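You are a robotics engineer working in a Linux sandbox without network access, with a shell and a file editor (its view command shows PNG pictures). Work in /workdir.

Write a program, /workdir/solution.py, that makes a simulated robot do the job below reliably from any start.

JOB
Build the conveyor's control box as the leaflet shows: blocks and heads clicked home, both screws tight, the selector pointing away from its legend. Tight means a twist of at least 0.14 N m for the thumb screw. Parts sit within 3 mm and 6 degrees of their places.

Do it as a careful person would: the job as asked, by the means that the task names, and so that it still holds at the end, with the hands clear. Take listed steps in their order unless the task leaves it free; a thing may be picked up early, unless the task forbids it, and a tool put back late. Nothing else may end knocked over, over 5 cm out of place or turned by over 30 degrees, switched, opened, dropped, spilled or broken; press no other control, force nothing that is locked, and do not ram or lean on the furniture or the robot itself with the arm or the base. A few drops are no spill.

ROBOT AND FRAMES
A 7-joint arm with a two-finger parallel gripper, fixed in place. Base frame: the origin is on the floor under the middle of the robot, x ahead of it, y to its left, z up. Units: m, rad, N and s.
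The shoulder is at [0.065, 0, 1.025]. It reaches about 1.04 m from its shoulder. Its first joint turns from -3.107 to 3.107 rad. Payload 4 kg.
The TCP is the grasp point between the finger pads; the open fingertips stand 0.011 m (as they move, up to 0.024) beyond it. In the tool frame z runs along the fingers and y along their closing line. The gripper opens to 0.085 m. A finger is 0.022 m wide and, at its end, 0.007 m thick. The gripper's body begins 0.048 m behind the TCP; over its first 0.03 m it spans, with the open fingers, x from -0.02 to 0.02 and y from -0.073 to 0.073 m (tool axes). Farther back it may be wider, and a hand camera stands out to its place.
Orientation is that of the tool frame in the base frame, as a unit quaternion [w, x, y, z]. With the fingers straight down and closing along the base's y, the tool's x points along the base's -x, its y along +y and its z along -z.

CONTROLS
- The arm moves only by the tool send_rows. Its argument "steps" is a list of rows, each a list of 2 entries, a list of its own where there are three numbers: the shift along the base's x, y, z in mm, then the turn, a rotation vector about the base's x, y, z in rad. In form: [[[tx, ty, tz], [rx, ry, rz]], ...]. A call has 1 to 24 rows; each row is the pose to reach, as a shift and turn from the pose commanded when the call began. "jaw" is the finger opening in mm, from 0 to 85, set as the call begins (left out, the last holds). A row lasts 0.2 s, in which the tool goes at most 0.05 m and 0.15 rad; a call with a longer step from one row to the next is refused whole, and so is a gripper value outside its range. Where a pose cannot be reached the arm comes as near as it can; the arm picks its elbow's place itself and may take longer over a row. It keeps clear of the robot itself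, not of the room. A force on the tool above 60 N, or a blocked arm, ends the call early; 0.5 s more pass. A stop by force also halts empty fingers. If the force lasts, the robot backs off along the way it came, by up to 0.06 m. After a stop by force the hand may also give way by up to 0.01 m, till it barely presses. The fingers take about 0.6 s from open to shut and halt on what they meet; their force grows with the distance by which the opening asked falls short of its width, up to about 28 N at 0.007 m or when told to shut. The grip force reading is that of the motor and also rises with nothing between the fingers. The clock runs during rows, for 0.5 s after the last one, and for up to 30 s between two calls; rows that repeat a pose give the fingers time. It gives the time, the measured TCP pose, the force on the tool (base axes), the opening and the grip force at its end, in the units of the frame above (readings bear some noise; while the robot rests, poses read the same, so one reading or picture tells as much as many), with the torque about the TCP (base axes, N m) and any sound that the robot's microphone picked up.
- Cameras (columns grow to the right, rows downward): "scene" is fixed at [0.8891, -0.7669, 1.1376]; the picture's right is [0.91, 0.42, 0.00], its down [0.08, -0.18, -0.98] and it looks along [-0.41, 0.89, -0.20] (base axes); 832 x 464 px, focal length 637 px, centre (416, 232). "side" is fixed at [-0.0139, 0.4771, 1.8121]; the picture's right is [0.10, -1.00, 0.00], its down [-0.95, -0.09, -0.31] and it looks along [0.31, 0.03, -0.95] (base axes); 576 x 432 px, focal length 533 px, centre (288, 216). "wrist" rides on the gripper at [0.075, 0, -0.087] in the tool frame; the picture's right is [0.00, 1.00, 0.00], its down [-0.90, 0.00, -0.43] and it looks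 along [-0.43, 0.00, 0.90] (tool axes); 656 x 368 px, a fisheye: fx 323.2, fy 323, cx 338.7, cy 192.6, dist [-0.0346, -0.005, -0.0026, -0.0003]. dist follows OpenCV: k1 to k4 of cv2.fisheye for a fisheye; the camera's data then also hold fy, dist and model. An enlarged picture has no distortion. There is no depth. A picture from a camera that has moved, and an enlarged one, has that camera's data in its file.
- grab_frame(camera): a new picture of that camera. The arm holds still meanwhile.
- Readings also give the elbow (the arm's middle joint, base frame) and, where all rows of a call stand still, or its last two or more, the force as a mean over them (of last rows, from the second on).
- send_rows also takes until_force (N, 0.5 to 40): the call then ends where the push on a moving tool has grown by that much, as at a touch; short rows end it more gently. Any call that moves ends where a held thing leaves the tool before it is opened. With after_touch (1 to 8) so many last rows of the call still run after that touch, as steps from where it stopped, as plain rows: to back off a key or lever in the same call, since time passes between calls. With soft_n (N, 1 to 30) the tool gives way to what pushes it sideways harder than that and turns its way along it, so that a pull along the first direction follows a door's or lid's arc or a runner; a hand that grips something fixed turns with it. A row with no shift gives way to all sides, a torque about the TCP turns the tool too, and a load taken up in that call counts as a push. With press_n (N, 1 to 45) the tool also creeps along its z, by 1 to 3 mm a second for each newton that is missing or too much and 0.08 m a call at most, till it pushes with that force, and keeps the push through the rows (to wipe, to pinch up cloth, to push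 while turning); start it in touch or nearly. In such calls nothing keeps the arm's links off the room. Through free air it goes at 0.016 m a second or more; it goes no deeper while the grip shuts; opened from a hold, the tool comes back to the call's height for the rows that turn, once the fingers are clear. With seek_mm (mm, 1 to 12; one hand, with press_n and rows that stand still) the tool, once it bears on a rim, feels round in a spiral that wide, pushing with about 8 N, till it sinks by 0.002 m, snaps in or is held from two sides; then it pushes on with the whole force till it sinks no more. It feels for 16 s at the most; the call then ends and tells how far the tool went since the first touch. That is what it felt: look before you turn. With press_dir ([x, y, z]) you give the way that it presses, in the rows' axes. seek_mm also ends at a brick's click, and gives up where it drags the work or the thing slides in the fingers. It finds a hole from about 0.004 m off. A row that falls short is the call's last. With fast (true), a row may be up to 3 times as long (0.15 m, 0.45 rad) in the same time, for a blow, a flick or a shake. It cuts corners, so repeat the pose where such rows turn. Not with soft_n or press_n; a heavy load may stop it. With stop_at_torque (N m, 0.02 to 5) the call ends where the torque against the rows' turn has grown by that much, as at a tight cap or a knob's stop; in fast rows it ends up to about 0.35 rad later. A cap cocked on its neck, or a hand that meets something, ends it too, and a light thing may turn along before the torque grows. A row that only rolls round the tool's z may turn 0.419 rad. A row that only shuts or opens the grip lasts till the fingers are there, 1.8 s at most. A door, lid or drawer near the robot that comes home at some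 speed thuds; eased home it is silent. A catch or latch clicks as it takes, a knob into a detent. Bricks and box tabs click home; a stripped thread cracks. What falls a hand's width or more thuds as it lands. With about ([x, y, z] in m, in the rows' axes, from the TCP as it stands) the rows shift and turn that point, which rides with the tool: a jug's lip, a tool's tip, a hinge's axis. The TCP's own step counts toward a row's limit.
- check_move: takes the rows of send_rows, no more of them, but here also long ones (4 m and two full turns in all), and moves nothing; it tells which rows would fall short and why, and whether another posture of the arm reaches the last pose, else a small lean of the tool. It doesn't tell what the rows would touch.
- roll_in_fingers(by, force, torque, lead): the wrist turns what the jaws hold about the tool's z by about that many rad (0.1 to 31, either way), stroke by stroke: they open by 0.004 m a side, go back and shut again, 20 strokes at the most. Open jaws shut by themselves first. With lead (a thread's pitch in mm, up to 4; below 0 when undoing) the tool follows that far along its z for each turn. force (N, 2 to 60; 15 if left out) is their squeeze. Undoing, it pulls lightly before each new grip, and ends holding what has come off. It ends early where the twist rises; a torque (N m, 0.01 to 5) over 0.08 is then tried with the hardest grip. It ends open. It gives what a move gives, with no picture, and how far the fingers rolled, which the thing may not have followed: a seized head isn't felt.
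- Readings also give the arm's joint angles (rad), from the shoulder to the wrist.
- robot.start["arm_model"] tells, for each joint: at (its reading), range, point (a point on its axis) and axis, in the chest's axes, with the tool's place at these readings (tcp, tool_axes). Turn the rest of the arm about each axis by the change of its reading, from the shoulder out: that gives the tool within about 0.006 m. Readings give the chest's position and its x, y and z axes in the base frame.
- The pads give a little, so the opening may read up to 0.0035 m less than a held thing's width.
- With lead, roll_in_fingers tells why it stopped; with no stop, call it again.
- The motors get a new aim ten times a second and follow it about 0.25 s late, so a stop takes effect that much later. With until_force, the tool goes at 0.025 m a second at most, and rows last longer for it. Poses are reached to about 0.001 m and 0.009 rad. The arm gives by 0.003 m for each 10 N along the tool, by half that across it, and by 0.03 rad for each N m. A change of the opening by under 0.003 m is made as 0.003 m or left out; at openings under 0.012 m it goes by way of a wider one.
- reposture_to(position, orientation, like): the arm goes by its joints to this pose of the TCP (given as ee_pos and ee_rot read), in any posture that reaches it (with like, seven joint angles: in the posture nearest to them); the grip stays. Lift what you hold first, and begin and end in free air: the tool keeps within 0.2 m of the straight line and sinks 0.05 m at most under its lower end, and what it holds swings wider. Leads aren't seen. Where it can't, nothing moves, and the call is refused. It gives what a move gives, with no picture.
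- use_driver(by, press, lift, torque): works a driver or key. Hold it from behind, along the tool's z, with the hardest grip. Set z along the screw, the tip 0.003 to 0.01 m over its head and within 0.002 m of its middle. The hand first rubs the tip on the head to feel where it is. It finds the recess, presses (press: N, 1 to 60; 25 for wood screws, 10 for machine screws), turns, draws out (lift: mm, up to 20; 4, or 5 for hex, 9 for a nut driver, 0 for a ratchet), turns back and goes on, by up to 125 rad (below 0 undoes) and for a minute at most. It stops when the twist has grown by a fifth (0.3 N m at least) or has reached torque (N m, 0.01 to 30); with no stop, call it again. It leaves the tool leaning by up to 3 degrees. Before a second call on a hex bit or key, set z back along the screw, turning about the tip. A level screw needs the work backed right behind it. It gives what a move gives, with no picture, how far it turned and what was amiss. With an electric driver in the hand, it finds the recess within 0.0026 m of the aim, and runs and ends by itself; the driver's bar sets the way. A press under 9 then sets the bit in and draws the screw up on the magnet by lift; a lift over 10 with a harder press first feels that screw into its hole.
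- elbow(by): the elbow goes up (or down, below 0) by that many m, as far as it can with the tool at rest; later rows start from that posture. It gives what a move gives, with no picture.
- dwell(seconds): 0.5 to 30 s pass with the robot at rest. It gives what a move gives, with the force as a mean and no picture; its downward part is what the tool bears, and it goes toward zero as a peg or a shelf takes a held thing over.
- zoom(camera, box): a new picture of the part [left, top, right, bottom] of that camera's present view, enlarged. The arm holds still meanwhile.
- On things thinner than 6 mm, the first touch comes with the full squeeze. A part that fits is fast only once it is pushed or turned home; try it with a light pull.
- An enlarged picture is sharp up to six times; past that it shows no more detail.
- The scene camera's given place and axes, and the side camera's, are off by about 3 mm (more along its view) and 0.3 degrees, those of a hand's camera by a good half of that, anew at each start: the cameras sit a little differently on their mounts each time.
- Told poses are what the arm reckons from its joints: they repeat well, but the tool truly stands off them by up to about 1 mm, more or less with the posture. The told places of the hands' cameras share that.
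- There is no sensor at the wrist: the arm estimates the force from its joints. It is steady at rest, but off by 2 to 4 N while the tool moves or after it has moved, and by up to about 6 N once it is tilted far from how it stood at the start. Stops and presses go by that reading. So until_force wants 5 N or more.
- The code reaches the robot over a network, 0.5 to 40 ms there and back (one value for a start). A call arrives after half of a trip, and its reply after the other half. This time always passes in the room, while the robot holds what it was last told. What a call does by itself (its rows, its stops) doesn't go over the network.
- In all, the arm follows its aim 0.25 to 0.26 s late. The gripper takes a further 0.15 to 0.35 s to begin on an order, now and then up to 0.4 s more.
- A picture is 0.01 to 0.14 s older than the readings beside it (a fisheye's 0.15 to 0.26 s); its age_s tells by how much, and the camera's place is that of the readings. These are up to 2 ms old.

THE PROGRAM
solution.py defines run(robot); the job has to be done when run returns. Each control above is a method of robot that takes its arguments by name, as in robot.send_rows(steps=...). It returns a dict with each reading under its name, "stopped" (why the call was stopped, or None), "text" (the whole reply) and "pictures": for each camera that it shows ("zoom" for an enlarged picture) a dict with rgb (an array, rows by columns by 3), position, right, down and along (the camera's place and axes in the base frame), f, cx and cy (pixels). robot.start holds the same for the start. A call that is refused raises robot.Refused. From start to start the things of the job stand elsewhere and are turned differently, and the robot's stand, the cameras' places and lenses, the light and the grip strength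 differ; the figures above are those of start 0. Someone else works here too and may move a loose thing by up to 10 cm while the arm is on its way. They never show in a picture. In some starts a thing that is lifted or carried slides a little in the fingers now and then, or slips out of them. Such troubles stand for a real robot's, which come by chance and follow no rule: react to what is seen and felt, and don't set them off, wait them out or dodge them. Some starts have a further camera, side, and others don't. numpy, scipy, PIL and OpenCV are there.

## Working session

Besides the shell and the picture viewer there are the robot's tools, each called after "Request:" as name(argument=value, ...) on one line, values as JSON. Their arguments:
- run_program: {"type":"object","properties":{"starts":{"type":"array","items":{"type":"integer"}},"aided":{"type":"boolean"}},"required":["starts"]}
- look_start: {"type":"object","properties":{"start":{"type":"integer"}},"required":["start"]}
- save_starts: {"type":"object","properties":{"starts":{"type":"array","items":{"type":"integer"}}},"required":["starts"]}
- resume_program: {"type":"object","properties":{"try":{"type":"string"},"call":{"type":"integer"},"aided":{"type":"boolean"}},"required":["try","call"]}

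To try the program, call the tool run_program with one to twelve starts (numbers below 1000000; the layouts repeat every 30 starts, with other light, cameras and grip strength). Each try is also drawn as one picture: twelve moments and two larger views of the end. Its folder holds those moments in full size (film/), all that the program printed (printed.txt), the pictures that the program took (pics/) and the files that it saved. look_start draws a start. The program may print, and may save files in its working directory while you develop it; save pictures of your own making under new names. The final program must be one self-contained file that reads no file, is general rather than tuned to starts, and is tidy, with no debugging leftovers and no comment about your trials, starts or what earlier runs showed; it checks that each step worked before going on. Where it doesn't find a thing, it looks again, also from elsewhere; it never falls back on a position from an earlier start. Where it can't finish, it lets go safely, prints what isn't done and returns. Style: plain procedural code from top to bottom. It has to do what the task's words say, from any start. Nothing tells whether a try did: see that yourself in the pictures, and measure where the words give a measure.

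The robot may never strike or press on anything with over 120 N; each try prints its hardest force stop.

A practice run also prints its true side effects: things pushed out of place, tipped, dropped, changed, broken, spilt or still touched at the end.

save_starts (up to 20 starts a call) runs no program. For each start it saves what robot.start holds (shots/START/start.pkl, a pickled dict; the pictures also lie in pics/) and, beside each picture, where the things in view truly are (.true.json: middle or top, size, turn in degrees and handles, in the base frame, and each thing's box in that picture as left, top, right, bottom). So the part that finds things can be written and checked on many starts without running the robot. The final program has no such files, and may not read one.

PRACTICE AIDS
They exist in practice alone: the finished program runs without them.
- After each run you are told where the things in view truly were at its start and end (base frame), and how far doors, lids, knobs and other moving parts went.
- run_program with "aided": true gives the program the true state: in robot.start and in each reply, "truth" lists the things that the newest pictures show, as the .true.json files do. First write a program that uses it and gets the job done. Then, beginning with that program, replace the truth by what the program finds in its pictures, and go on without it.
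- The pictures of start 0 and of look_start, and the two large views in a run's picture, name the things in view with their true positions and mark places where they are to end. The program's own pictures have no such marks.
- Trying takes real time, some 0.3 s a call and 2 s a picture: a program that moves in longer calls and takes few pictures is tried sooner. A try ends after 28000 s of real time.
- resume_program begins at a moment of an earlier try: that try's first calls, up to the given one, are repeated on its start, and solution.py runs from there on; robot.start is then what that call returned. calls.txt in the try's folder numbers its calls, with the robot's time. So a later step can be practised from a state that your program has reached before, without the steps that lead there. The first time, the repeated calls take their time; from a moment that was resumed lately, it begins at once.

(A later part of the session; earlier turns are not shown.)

View /workdir/pics/a.png

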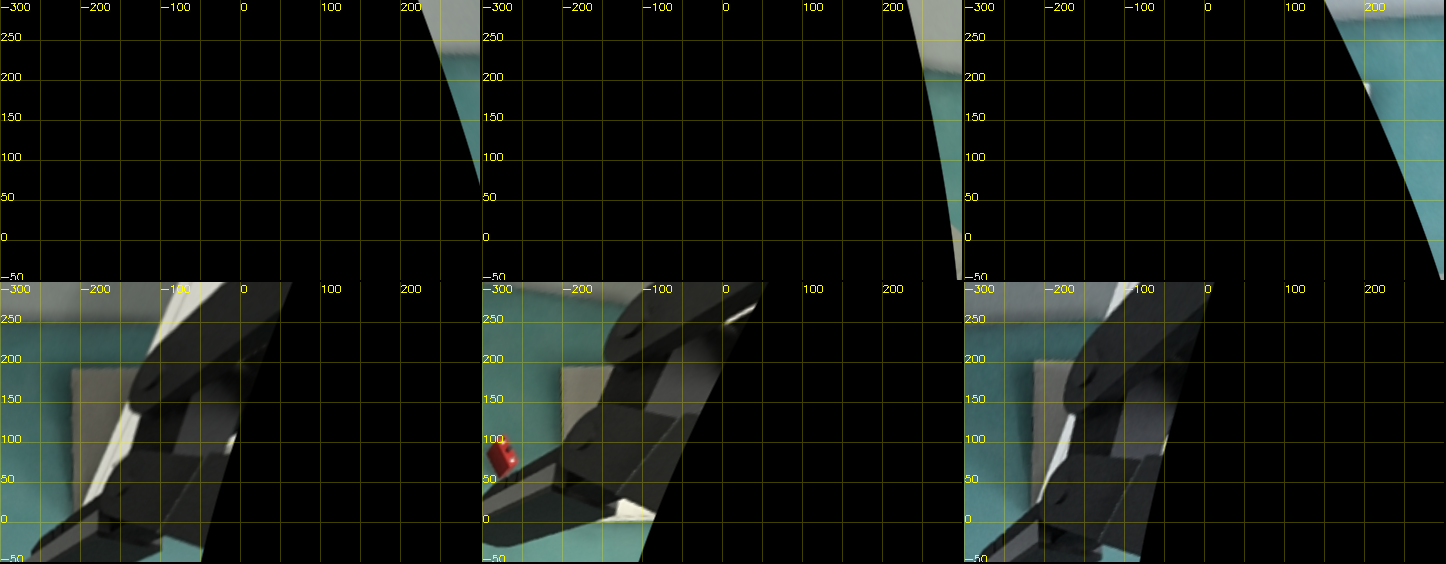

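```bash
cd /workdir && wc -l src/*.py dev/*.py && cat src/00_head.py src/10_models.py
```

```text
   83 src/00_head.py
  218 src/10_models.py
   77 src/20_camera.py
  141 src/30_fit.py
  196 src/35_find.py
  145 src/40_arm.py
   51 dev/dims.py
   20 dev/layouts.py
   64 dev/lib0.py
   14 dev/mont.py
   30 dev/rec.py
   43 dev/rect.py
   55 dev/t_base.py
   31 dev/t_geom.py
   26 dev/t_p1.py
   37 dev/t_p2.py
   12 dev/t_p3.py
   55 dev/t_p4.py
   21 dev/t_survey.py
   29 dev/tri.py
 1348 total
"""Builds the conveyor's control box: blocks, cover, thumb screws, legend plates, heads.

The hand camera finds every thing by fitting a small solid model to its pictures. Each part is
picked, measured in the fingers, set on its place under force control and looked at again.
A pose is a 4 x 4 matrix in the base frame; units are m, rad and N, shapes are given in mm.
"""
import functools

import cv2
import numpy as np
from scipy.spatial.transform import Rotation

MM = 0.001
X, Y, Z = np.eye(3)
DOWN = np.diag([-1.0, 1.0, -1.0])
SHOULDER = np.array([0.06, 0.0, 1.025])
UPPER_ARM, FOREARM, HAND_LENGTH = 0.4208, 0.3143, 0.3095

# What the program knows: the robot, its last reading, the table, the things seen, what is held.
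state = {}


# ---------------------------------------------------------------- poses

def pose(R=np.eye(3), p=(0, 0, 0)):
    T = np.eye(4)
    T[:3, :3], T[:3, 3] = R, p
    return T


def turn(vector):
    return cv2.Rodrigues(np.asarray(vector, float))[0]


def turn_of(R):
    return Rotation.from_matrix(R).as_rotvec()


def inverse(T):
    return pose(T[:3, :3].T, -T[:3, :3].T @ T[:3, 3])


def carry(T, points):
    return np.asarray(points, float) @ T[:3, :3].T + T[:3, 3]


def shifted(T, shift):
    return pose(T[:3, :3], T[:3, 3] + shift)


def turned_about(T, R, point):
    return pose(R @ T[:3, :3], R @ (T[:3, 3] - point) + point)


def length(v):
    return np.linalg.norm(v, axis=-1)


def unit(v):
    return v / np.maximum(length(v), 1e-12)[..., None]


def wrap(angle):
    return (angle + np.pi) % (2 * np.pi) - np.pi


def angle_between(a, b):
    return np.arctan2(length(np.cross(a, b)), a @ b)


def swing(a, b):
    """The rotation vector of the shortest turn from direction a to direction b."""
    axis = np.cross(a, b)
    return (unit(axis) if length(axis) > 1e-9 else X) * angle_between(a, b)


def bearing(point):
    return np.arctan2(point[1] - SHOULDER[1], point[0] - SHOULDER[0])


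def outward(point):
    return unit((point - SHOULDER) * (1, 1, 0))


# ---------------------------------------------------------------- shapes

# Colours of pixels and solids. KNOWN pixels belong to a thing found before, BLIND ones tell
# nothing; a METAL solid mirrors what is around it.
GREY, DARK, GREEN, RED, BLUE, YELLOW, WOOD, METAL, MAT, KNOWN, BLIND = range(11)
ARC = np.linspace(0, 2 * np.pi, 33)
CUBE = np.array([(x, y, z) for x in (-1, 1) for y in (-1, 1) for z in (-1, 1)], float)


def frame(x, y, z):
    """A level rectangle as a closed line."""
    return np.array([(x[i], y[j], z) for i, j in ((0, 0), (1, 0), (1, 1), (0, 1), (0, 0))]) * MM


def ring(radius, z, x=0.0, y=0.0):
    return np.stack([x + radius * np.cos(ARC), y + radius * np.sin(ARC), z + 0 * ARC], 1) * MM


def box(colour, x, y, z, sharp=True):
    """A solid box; the edges of a sharp one can be fitted to a picture."""
    low, high = np.array([x, y, z], float).T * MM
    middle, half = (low + high) / 2, (high - low) / 2
    lines = [frame(x, y, z[0]), frame(x, y, z[1])]
    lines += [np.array([(a, b, z[0]), (a, b, z[1])]) * MM for a in x for b in y]
    return dict(colour=colour, middle=middle, half=half, round=False, sharp=sharp,
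                corners=middle + CUBE * half, lines=lines if sharp else [])


def rod(colour, radius, z, x=0.0, y=0.0, sharp=True):
    """A solid upright cylinder."""
    lines = [ring(radius, z[0], x, y), ring(radius, z[1], x, y)]
    return dict(colour=colour, middle=np.array([x, y, (z[0] + z[1]) / 2]) * MM, round=True,
                half=np.array([radius, radius, (z[1] - z[0]) / 2]) * MM, sharp=sharp,
                corners=np.vstack([line[:-1:2] for line in lines]), lines=lines if sharp else [])


def around(half, middle=0.0):
    return middle - half, middle + half


def along_line(line, spacing):
    """Evenly spaced points of a line, and its direction at each."""
    steps = np.diff(line, axis=0)
    run = np.r_[0, np.cumsum(length(steps))]
    count = max(1, round(run[-1] / spacing))
    at = (np.arange(count) + 0.5) / count * run[-1]
    index = np.searchsorted(run, at) - 1
    direction = unit(steps)[index]
    return line[index] + direction * (at - run[index])[:, None], direction


def ticks(half, step):
    count = max(1, round(2 * half / step))
    return ((np.arange(count) + 0.5) / count * 2 - 1) * half


def faces(solid, step):
    """Points spread over a solid's surface, and at each the normal times the area it stands for."""
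    half, points, areas = solid['half'], [], []
    for axis in (2,) if solid['round'] else (0, 1, 2):
        for side in (-1, 1):
            grid = [[side * half[i]] if i == axis else ticks(half[i], step) for i in range(3)]
            face = np.stack(np.meshgrid(*grid), -1).reshape(-1, 3)
            area = 4 * half.prod() / half[axis]
            if solid['round']:
                face, area = face[length(face[:, :2]) < half[0]], area * np.pi / 4
            points.append(face)
            areas.append(np.tile(side * np.eye(3)[axis] * area / len(face), (len(face), 1)))
    if solid['round']:
        angle, z = (a.ravel() for a in np.meshgrid(ticks(np.pi, min(step / half[0], 0.8)),
                                                   ticks(half[2], step)))
        normal = np.stack([np.cos(angle), np.sin(angle), 0 * z], 1)
        points.append(normal * half[0] + np.outer(z, Z))
        areas.append(normal * 4 * np.pi * half[0] * half[2] / len(z))
    return np.vstack(points) + solid['middle'], np.vstack(areas)


def distance(solids, points):
    """How far each point lies outside the solids (below zero: inside)."""
    result = np.full(len(points), np.inf)
    for solid in solids:
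        local = points - solid['middle']
        beyond = np.abs(local) - solid['half']
        if solid['round']:
            beyond = np.stack([length(local[:, :2]) - solid['half'][0], beyond[:, 2]], 1)
        result = np.minimum(result, length(np.maximum(beyond, 0)) + np.minimum(beyond.max(1), 0))
    return result


def skin(solids, step):
    """The outer surface of some solids: points, their areas as normals, their colours."""
    parts = [faces(solid, step) for solid in solids]
    colours = np.concatenate([[s['colour']] * len(part[0]) for s, part in zip(solids, parts)])
    points, areas = (np.vstack(part) for part in zip(*parts))
    outer = distance(solids, points + unit(areas) * 0.5 * MM) > 0
    return points[outer], areas[outer], colours[outer]


def shape(colours, solids, marks=(), rests=(), turns=1, spacing=1.0, count=1):
    """A thing's model: the colours it is found by, its solids, painted marks, the ways it lies
    other than upright (rotation vectors in degrees), how often it repeats in a turn about its z
    (0: it is round), the spacing of its edge points and how many of it there are."""
    samples = [along_line(line, spacing * MM)
               for line in [line for solid in solids for line in solid['lines']] + list(marks)]
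    corners = np.vstack([solid['corners'] for solid in solids])
    middle = (corners.min(0) + corners.max(0)) / 2
    points = np.vstack([s[0] for s in samples])
    return dict(colours=colours, solids=solids, corners=corners, middle=middle, turns=turns,
                radius=length(corners - middle).max(), spacing=spacing * MM, count=count,
                points=points, directions=np.vstack([s[1] for s in samples]),
                skin=skin(solids, 3 * spacing * MM),
                rests=[turn(np.radians(rest)) for rest in [(0, 0, 0)] + list(rests)])


def block_shape(colour, plunger, count):
    solids = [box(colour, around(5.85), around(17.8), (0, 27.9))]
    solids += [rod(METAL, 3, (27.9, 28.5), y=y) for y in ((-12, 0, 12), (-12, 12))[plunger]]
    if plunger:
        solids.append(rod(GREY if colour == GREY else DARK, 3, (27.9, 32.7)))
    return shape([colour], solids, rests=[(0, 90, 0), (90, 0, 0)], turns=2, count=count)


def plate_shape(colour):
    bars = [((-20, 20), (-29, -14.4)), ((-20, 20), (14.4, 18)),
            ((-20, -14.4), around(14.4)), ((14.4, 20), around(14.4))]
    marks = box(colour, around(19.9), (-28.9, 17.9), (0, 3.8))['lines']
    marks += [frame(around(14.4), around(14.4), z) for z in (0, 2.7)]
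    return shape([colour], [box(colour, x, y, (0, 3.8), sharp=False) for x, y in bars], marks,
                 spacing=0.9)


def head_shape(colours, top, marks=(), rests=(), turns=0):
    solids = [rod(DARK, 10.5, (0, 13)), rod(METAL, 16.4, (13, 22.4))] + top
    return shape(colours, solids, marks, rests, turns, spacing=1.1)


POCKETS = [(-59, 'green block'), (-37, 'lamp block'), (-11, 'green block'), (11, 'green block'),
           (37, 'red block'), (59, 'red block'), (80, 'terminal block')]
POSTS = (-97, 97)
BOSSES = [(-48, 'green plate', 'button head'), (0, 'white plate', 'selector head'),
          (48, 'yellow plate', 'mushroom head')]
BLOCK_COLOURS = {'green block': GREEN, 'lamp block': GREY, 'red block': RED,
                 'terminal block': BLUE}

SHAPES = {
    'leaflet': shape([GREY], [box(GREY, around(210), (0, 300), (-4, 0))], spacing=6),
    'base': shape(
        [GREY],
        [box(GREY, around(140), around(42), (0, 7.8), sharp=False),
         box(GREY, around(110.2), around(30.2), (8, 10.8))]
        + [box(BLOCK_COLOURS[kind], around(5, x), around(16), (11, 12.4), sharp=False)
           for x, kind in POCKETS]
        + [box(GREY, around(104), y, (11, 20), sharp=False) for y in ((-26, -24), (24, 26))]
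        + [box(GREY, around(5.9, x), around(5.9), (11, 62)) for x in POSTS],
        [frame(around(139), around(41.1), 8)]
        + [frame(around(5, x), around(16), 12.4) for x, _ in POCKETS], spacing=2.5),
    'cover': shape(
        [GREY],
        [box(DARK, (110, 132), around(9), (16, 34), sharp=False),
         box(GREY, around(109.9), around(29.8), (0, 53.9))]
        + [box(GREY, around(14, x), around(14), (54, 58.2)) for x, _, _ in BOSSES]
        + [rod(METAL, 11, (58.2, 58.3), x, sharp=False) for x, _, _ in BOSSES],
        [ring(10.9, 58.3, x) for x, _, _ in BOSSES] + [ring(2.8, 53.9, x) for x in POSTS],
        spacing=2.5),
    'green block': block_shape(GREEN, True, 3),
    'red block': block_shape(RED, True, 2),
    'lamp block': block_shape(GREY, True, 1),
    'terminal block': block_shape(BLUE, False, 1),
    'screw': shape([GREY], [rod(METAL, 2.47, (0, 12)), rod(METAL, 6, (12, 16)),
                            rod(METAL, 9.1, (16, 27.9)), rod(GREY, 9, (27.8, 28), sharp=False)],
                   rests=[(0, 90, 0), (0, 180, 0)], turns=0, spacing=0.7, count=2),
    'green plate': plate_shape(GREEN),
    'white plate': plate_shape(GREY),
    'yellow plate': plate_shape(YELLOW),
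    'button head': head_shape([GREEN, GREY], [rod(GREEN, 12.5, (22.4, 27))], [ring(15, 24)],
                              [(0, 80, 0), (0, 180, 0)]),
    'selector head': head_shape([GREY], [rod(DARK, 13.5, (22.4, 27.5)),
                                         box(DARK, around(4.4), around(15.7), (28, 41.4)),
                                         box(GREY, around(1.3), (2, 15.2), (41.9, 42))],
                                [ring(15, 24)], [(0, 115, 0), (0, -115, 0), (90, 0, 0), (-90, 0, 0)],
                                turns=1),
    'mushroom head': head_shape([RED], [rod(RED, 9, (22.4, 32), sharp=False),
                                        rod(RED, 19.05, (32, 39.7)),
                                        rod(RED, 13, (39.7, 45), sharp=False)], [],
                                [(0, 82, 0), (0, 180, 0)]),
    'drilled rack': shape([WOOD], [box(WOOD, around(122), around(28), (0, 20))], turns=2, spacing=3),
    'slotted rack': shape(
        [WOOD], [box(WOOD, around(100), around(34), (0, 5))]
        + [box(WOOD, around(2, x), around(23), (5, 15)) for x in np.linspace(-82.5, 82.5, 6)],
        turns=2, spacing=3),
}
SHAPES['leaflet']['rests'] = [turn(X * np.pi / 3)]


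def tip_depth(opening):
    """How far the fingertips stand beyond the TCP at an opening."""
    return np.sqrt(0.05715 ** 2 - (opening / 2 - 0.0053) ** 2) - 0.0325


@functools.lru_cache(64)
def hand_solids(opening):
    """The gripper at an opening, in the tool frame."""
    h, t = opening / 2 / MM, tip_depth(opening) / MM
    finger = [(around(11), (h, h + 7), (t - 37.5, t)),
              (around(7.5), (h + 7, h + 14), (t - 40, t - 6.5)),
              (around(19.5), (max(h - 4, 4), h + 16), (t - 56, t - 38)),
              (around(14), (h + 16, h + 32), (t - 60, t - 42)),
              (around(19.5), (8, 62 + h / 4), (-100, t - 56))]
    solids = [box(DARK, x, side, z, sharp=False)
              for x, y, z in finger for side in (y, (-y[1], -y[0]))]
    return solids + [box(DARK, around(20), around(38), (-100, -48), sharp=False)]


HAND_REST = [rod(DARK, 40, (-160, -95)), rod(DARK, 47, (-300, -160)),
             box(DARK, (-57, -35), around(16), (-122, -80)),
             box(DARK, (40, 100), around(15), (-125, -82)),
             box(DARK, (30, 78), around(46), (-168, -138))]
```

```bash
cd /workdir && cat src/20_camera.py src/30_fit.py src/40_arm.py
```

```text
# ---------------------------------------------------------------- pictures

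def view_of(picture):
    """A picture with its camera's pose (x right, y down, z along) and lens."""
    axes = np.array([picture[name] for name in ('right', 'down', 'along')], float).T
    u, _, v = np.linalg.svd(axes)
    told = pose(u @ v, picture['position'])
    return dict(rgb=picture['rgb'], told=told, camera=told,
                focal=np.array([picture['f'], picture.get('fy', picture['f'])]),
                centre=np.array([picture['cx'], picture['cy']]) - 0.5,
                dist=picture['dist'] if picture.get('model') == 'fisheye' else None)


def bent(view, angle):
    return angle * (1 + sum(k * angle ** (2 * i + 2) for i, k in enumerate(view['dist'])))


def project(view, points):
    local = (points - view['camera'][:3, 3]) @ view['camera'][:3, :3]
    across, depth = local[..., :2], local[..., 2:]
    if view['dist'] is None:
        return across / np.maximum(depth, 1e-3) * view['focal'] + view['centre']
    angle = np.arctan2(length(across)[..., None], depth)
    return unit(across) * bent(view, np.minimum(angle, 1.6)) * view['focal'] + view['centre']


def ray(view, pixel):
    across = (np.asarray(pixel, float) - view['centre']) / view['focal']
    if view['dist'] is None:
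        return view['camera'][:3, :3] @ unit(np.r_[across, 1])
    angle = length(across)
    for _ in range(6):
        angle += length(across) - bent(view, angle)
    return view['camera'][:3, :3] @ np.r_[unit(across) * np.sin(angle), np.cos(angle)]


def at_height(view, pixel, z):
    eye, direction = view['camera'][:3, 3], ray(view, pixel)
    return eye + direction * (z - eye[2]) / min(direction[2], -0.05)


def in_picture(view, pixels, margin=0):
    size = np.array(view['rgb'].shape[1::-1])
    return ((pixels >= margin) & (pixels <= size - 1 - margin)).all(-1)


def sample(image, pixels, how=cv2.INTER_LINEAR, outside=0):
    maps = pixels.astype(np.float32)
    return cv2.remap(image, maps[..., 0], maps[..., 1], how, borderValue=outside)


def teal(rgb):
    """Where a picture shows the table's mat, under any colour cast."""
    hue, saturation, value = cv2.split(cv2.cvtColor(cv2.blur(rgb, (3, 3)), cv2.COLOR_RGB2HSV))
    return (hue > 73) & (hue < 100) & (saturation > 50) & (saturation < 150) & (value > 35)


def find_table(views):
    """The mat's rectangle: a pose with x away from the robot and y along it, and half its size."""
    cell = 0.01
    ticks = np.arange(-1.5, 1.5, cell)
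    grid = np.stack(np.meshgrid(ticks, ticks, [state['z']]), -1)[:, :, 0]
    mat = np.zeros(grid.shape[:2], np.uint8)
    for view in views:
        mat |= sample(teal(view['rgb']).astype(np.uint8), project(view, grid), cv2.INTER_NEAREST)
    mat = cv2.morphologyEx(mat, cv2.MORPH_OPEN, np.ones((3, 3), np.uint8))
    outlines = cv2.findContours(mat, cv2.RETR_EXTERNAL, cv2.CHAIN_APPROX_SIMPLE)[0]
    if not outlines:
        return None
    middle, size, degrees = cv2.minAreaRect(max(outlines, key=cv2.contourArea))
    middle = np.r_[np.array(middle) * cell + ticks[0], state['z']]
    R = turn(Z * np.radians(degrees + (90 if size[0] > size[1] else 0)))
    if R[:, 0] @ (middle - SHOULDER) < 0:
        R = turn(Z * np.pi) @ R
    return pose(R, middle), np.sort(size) * cell / 2


# ---------------------------------------------------------------- fitting a shape's edges

def hidden(solids, T, eye, points, swell):
    """Which points lie behind the solids (swollen by so much) as seen from the eye."""
    back = inverse(T)
    start = carry(back, points)
    way = carry(back, eye) - start
    way[np.abs(way) < 1e-9] = 1e-9
    result = np.zeros(len(points), bool)
    for solid in solids:
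        half, origin = solid['half'] + swell, start - solid['middle']
        if half.min() <= 0:
            continue
        one, two = (-half - origin) / way, (half - origin) / way
        enter, leave = np.minimum(one, two).max(1), np.maximum(one, two).min(1)
        if solid['round']:
            a, b = (way[:, :2] ** 2).sum(1), (way[:, :2] * origin[:, :2]).sum(1)
            root = b ** 2 - a * ((origin[:, :2] ** 2).sum(1) - half[0] ** 2)
            width = np.sqrt(np.maximum(root, 0))
            enter, leave = np.maximum(enter, (-b - width) / a), np.minimum(leave, (-b + width) / a)
        result |= (enter < leave) & (leave > 0) & (enter < 1)
    return result


def visible_edges(kind, T, view, others):
    """Points on the shape's edges and outlines that the view shows, with the edges' directions."""
    model, eye = SHAPES[kind], view['camera'][:3, 3]
    points, directions = [model['points']], [model['directions']]
    for solid in model['solids']:
        to_eye = (carry(inverse(T), eye) - solid['middle']) * (1, 1, 0)
        if solid['round'] and solid['sharp'] and length(to_eye) > 1.5 * solid['half'][0]:
            for side in (-1, 1):
                angle = side * np.arccos(solid['half'][0] / length(to_eye))
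                spot = solid['middle'] + turn(Z * angle) @ unit(to_eye) * solid['half'][0]
                line = along_line(spot + np.outer((-1, 1), Z) * solid['half'][2], model['spacing'])
                points.append(line[0])
                directions.append(line[1])
    points, directions = carry(T, np.vstack(points)), np.vstack(directions) @ T[:3, :3].T
    keep = in_picture(view, project(view, points), 4)
    keep &= length(np.cross(directions, unit(points - eye))) > 0.25
    points, directions = points[keep], directions[keep]
    keep = ~hidden(model['solids'], T, eye, points, -0.15 * MM)
    for solids, place in [(hand_solids(view['gap']), view['tool'])] + list(others):
        keep &= ~hidden(solids, place, eye, points, 0.1 * MM)
    return points[keep], directions[keep]


def edge_offsets(view, points, directions, reach):
    """For edge points: the way across the edge, how far that way the picture's edge lies, how
    strong it is (0 to 1) and the size of a pixel there."""
    if 'smooth' not in view:
        level = cv2.GaussianBlur(np.sqrt(view['rgb'] * np.float32(255)), (0, 0), 1.0)
        grey = level.mean(2, keepdims=True)
        view['smooth'] = grey + 2.5 * (level - grey)
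    across = unit(np.cross(directions, points - view['camera'][:3, 3]))
    pixels = project(view, points)
    step = project(view, points + across * MM) - pixels
    pixel = MM / length(step)
    slide = unit(project(view, points + directions * MM) - pixels)
    spread = np.maximum(reach / pixel, 1.2)[:, None]
    count = int(min(2.5 * spread.max(), 80)) + 2
    offsets = np.arange(-count, count + 1.0)
    line = pixels[:, None] + unit(step)[:, None] * offsets[:, None]
    profile = sum(sample(view['smooth'], line + k * slide[:, None]) for k in (-1.5, 0, 1.5)) / 3
    slope = length(profile[:, 2:] - profile[:, :-2]) / 2
    slope *= in_picture(view, line, 4)[:, 1:-1]
    before, here, after = slope[:, :-2], slope[:, 1:-1], slope[:, 2:]
    strength = here ** 2 / (here ** 2 + 3.5 ** 2) * (here >= before) * (here > after)
    liking = strength * here ** 0.5 * np.exp(-0.5 * (offsets[2:-2] / spread) ** 2)
    rows, best = np.arange(len(points)), liking.argmax(1)
    a, b, c = before[rows, best], here[rows, best], after[rows, best]
    found = offsets[2:-2][best] + np.clip(0.5 * (c - a) / np.maximum(2 * b - a - c, 1e-6), -1, 1)
    return across, found * pixel, strength[rows, best], pixel


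def edge_equations(kind, T, view, reach, others):
    """Edge points, their across directions, offsets and weights, and the share of each that fits."""
    points, directions = visible_edges(kind, T, view, others)
    if len(points) == 0:
        return points, points, np.zeros(0), np.zeros(0), np.zeros(0)
    across, offset, strength, pixel = edge_offsets(view, points, directions, reach)
    scale = np.maximum(reach, 1.2 * pixel)
    weight = strength / (1 + (offset / scale) ** 2) ** 2 / (scale + MM) ** 2
    fits = strength * np.exp(-0.5 * (offset / np.maximum(0.3 * MM, 0.8 * pixel)) ** 2)
    return points, across, offset, weight, fits


def nudged(T, twist, point):
    return shifted(turned_about(T, turn(twist[3:]), point), twist[:3])


FREE = np.array([0.03, 0.03, 0.03, 1, 1, 1])
LYING = np.array([0.03, 0.03, 0.0002, 0.002, 0.002, 1])


def fit(kind, T, views, give=FREE, reach=2 * MM, others=(), axes=np.eye(3)):
    """Moves a pose till the shape's edges lie on the pictures' edges. give is how far it may go
    along and about the axes. Returns the pose and the share of the edges that was found."""
    model, start = SHAPES[kind], T
    basis = np.kron(np.eye(2), axes)
    stiffness = basis @ np.diag(1 / give ** 2) @ basis.T
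    fits = np.zeros(0)
    for scale in np.r_[np.geomspace(reach, 0.3 * MM, 8), 0.3 * MM, 0.3 * MM]:
        middle = carry(T, model['middle'])
        gone = np.r_[middle - carry(start, model['middle']), turn_of(T[:3, :3] @ start[:3, :3].T)]
        parts = [edge_equations(kind, T, view, scale, others) for view in views]
        points, across, offset, weight, fits = (np.concatenate(part) for part in zip(*parts))
        if len(points) < 15:
            return start, 0.0
        rows = np.hstack([across, np.cross(points - middle, across)])
        normal = rows.T @ (rows * weight[:, None]) + stiffness
        twist = np.linalg.solve(normal, rows.T @ (weight * offset) - stiffness @ gone)
        if model['turns'] == 0:
            twist[3:] -= T[:3, 2] * (twist[3:] @ T[:3, 2])
        T = nudged(T, twist, middle)
    return T, float(fits.mean())


def fit_mount(base, views):
    """Fits the base's pose and the camera's error on its mount to views from several sides."""
    error = np.eye(4)
    stiffness = np.diag(1 / np.r_[0.03, 0.03, 0.03, 0.002, 0.002, 1, [0.004] * 3, [0.006] * 3] ** 2)
    for scale in np.r_[np.geomspace(3 * MM, 0.3 * MM, 10), 0.3 * MM, 0.3 * MM]:
        normal, push = stiffness.copy(), np.zeros(12)
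        push[3:5] -= swing(Z, base[:3, 2])[:2] * stiffness[3, 3]
        for view in views:
            view['camera'] = view['told'] @ error
            points, across, offset, weight, _ = edge_equations('base', base, view, scale, ())
            local, way = carry(inverse(view['camera']), points), across @ view['camera'][:3, :3]
            rows = np.hstack([across, np.cross(points - base[:3, 3], across),
                              -way, -np.cross(local, way)])
            normal += rows.T @ (rows * weight[:, None])
            push += rows.T @ (weight * offset)
        twist = np.linalg.solve(normal, push)
        base = nudged(base, twist[:6], base[:3, 3])
        error = error @ pose(turn(twist[9:]), twist[6:9])
    for view in views:
        view['camera'] = view['told'] @ error
    return base, error


# ---------------------------------------------------------------- the arm

def call(control, **arguments):
    """Uses one of the robot's controls and keeps its readings."""
    reply = getattr(state['robot'], control)(**arguments)
    if 'ee_pos' in reply:
        state['reading'] = reply
    return reply


def tool():
    w, x, y, z = state['reading']['ee_rot']
    return pose(Rotation.from_quat([x, y, z, w]).as_matrix(), state['reading']['ee_pos'])


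def gap():
    return state['reading']['finger_gap']


def wrist_of(T):
    return T[:3, 3] - HAND_LENGTH * T[:3, 2]


def lean_of(T):
    return swing(-Z, T[:3, 2])


def roll_of(T):
    """The last joint's angle, roughly; it is zero with the camera facing away from the robot."""
    level = turn(-lean_of(T)) @ T[:3, 0]
    return wrap(np.arctan2(level[1], level[0]) - bearing(wrist_of(T)))


def tool_pose(position, lean, roll):
    wrist = position + HAND_LENGTH * turn(lean) @ Z
    return pose(turn(lean) @ turn(Z * (bearing(wrist) + roll + np.pi)) @ DOWN, position)


def posture(T):
    """Joint angles for a tool pose with the elbow above the line from shoulder to wrist."""
    arm = wrist_of(T) - SHOULDER
    span = min(length(arm), UPPER_ARM + FOREARM - 1e-4)
    bend = np.arccos((span ** 2 - UPPER_ARM ** 2 - FOREARM ** 2) / (2 * UPPER_ARM * FOREARM))
    lift = angle_between(Z, arm) - np.arcsin(FOREARM * np.sin(bend) / span)
    heading = bearing(wrist_of(T))
    local = (turn(Z * heading) @ turn(Y * (lift + bend))).T @ T[:3, 2]
    side = 1 if local[0] >= 0 else -1
    spin = np.arctan2(side * local[1], side * local[0])
    nod = side * angle_between(Z, local)
    hand = (turn(Z * heading) @ turn(Y * (lift + bend)) @ turn(Z * spin) @ turn(Y * nod)).T
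    last = hand @ T[:3, 0]
    return np.array([heading, lift, 0, bend, -spin, nod, np.arctan2(last[1], -last[0])])


def reachable(T, span=0.722):
    arm = wrist_of(T) - SHOULDER
    return (0.27 < length(arm) < span and length(arm[:2]) > 0.14 and abs(roll_of(T)) < 2.8
            and abs(posture(T)[5]) < 1.97)


def drawn_in(T, span=0.722):
    """The pose moved level toward the robot as far as it takes to come within reach."""
    wrist = wrist_of(T)
    room = np.sqrt(max(span ** 2 - (wrist[2] - SHOULDER[2]) ** 2, 0.01))
    return shifted(T, -outward(wrist) * max(0, length((wrist - SHOULDER)[:2]) - room))


def follow(path, rest=0, **options):
    """Sends poses as rows, with some rows at rest at the end; returns the last reply."""
    path = list(path) + [path[-1]] * rest
    origin = tool()
    for first in range(0, len(path), 24):
        rows = [[((T[:3, 3] - origin[:3, 3]) / MM).tolist(),
                 turn_of(T[:3, :3] @ origin[:3, :3].T).tolist()] for T in path[first:first + 24]]
        reply = call('send_rows', steps=rows, **options)
        if reply['stopped']:
            break
        origin = path[first:first + 24][-1]
    return reply


def paced(curve, step=0.04, angle=0.13):
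    """Poses along curve(0..1), one for each row, with a gentle start and end."""
    fine = np.linspace(0, 1, 25)
    poses = [curve(s) for s in fine]
    cost = [max(length(b[:3, 3] - a[:3, 3]) / step,
                length(turn_of(b[:3, :3] @ a[:3, :3].T)) / angle, 1e-6)
            for a, b in zip(poses, poses[1:])]
    run = np.r_[0, np.cumsum(cost)]
    rows = np.ones(int(np.ceil(run[-1] + (run[-1] > 0.5))))
    rows[[0, -1]] = 0.5
    return [curve(s) for s in np.interp(np.cumsum(rows) / rows.sum() * run[-1], run, fine)]


def straight(a, b):
    rotation = turn_of(b[:3, :3] @ a[:3, :3].T)
    return lambda s: pose(turn(rotation * s) @ a[:3, :3], a[:3, 3] + s * (b[:3, 3] - a[:3, 3]))


def sweep(a, b):
    """A line between two poses on which the last joint stays inside its range."""
    rolls = np.array([roll_of(a), roll_of(b)])
    joint = state['reading']['joint angles'][6]
    if abs(rolls[0]) > 2.6 and rolls[0] * joint < 0:
        rolls[0] += 2 * np.pi * np.sign(joint)
    leans = lean_of(a), lean_of(b)
    return lambda s: drawn_in(tool_pose(a[:3, 3] + s * (b[:3, 3] - a[:3, 3]),
                                        leans[0] + s * (leans[1] - leans[0]),
                                        rolls[0] + s * (rolls[1] - rolls[0])), 0.73)


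def reposture(T):
    x, y, z, w = Rotation.from_matrix(T[:3, :3]).as_quat().tolist()
    call('reposture_to', position=T[:3, 3].tolist(), orientation=[w, x, y, z],
         like=posture(T).tolist())


def aimed(eye, target, side):
    """The tool pose that has the camera at eye, the target clear of the fingers and y near side."""
    sight = unit(target - eye)
    y = unit(side - (side @ sight) * sight)
    R = np.stack([np.cross(y, sight), y, sight], 1) @ turn(Y * 0.27)
    return pose(R, eye - R @ state['mount'][:3, 3])


def hand_view(picture):
    view = view_of(picture)
    view.update(camera=view['told'] @ state['mount_error'], tool=tool(), gap=gap())
    return view


def glance():
    return hand_view(call('grab_frame', camera='wrist')['pictures']['wrist'])


def close_up(points):
    """An enlarged picture of the part of the hand camera's view that holds the points."""
    lens = dict(state['lens'], camera=tool() @ state['mount'] @ state['mount_error'])
    pixels, size = project(lens, points), np.array(lens['rgb'].shape[1::-1])
    half = np.clip(np.ptp(pixels, axis=0).max() / 2, 55, size.min() / 2 - 1)
    middle = np.clip((pixels.min(0) + pixels.max(0)) / 2, half, size - half)
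    corners = np.r_[middle - half, middle + half].astype(int).tolist()
    return hand_view(call('zoom', camera='wrist', box=corners)['pictures']['zoom'])
```

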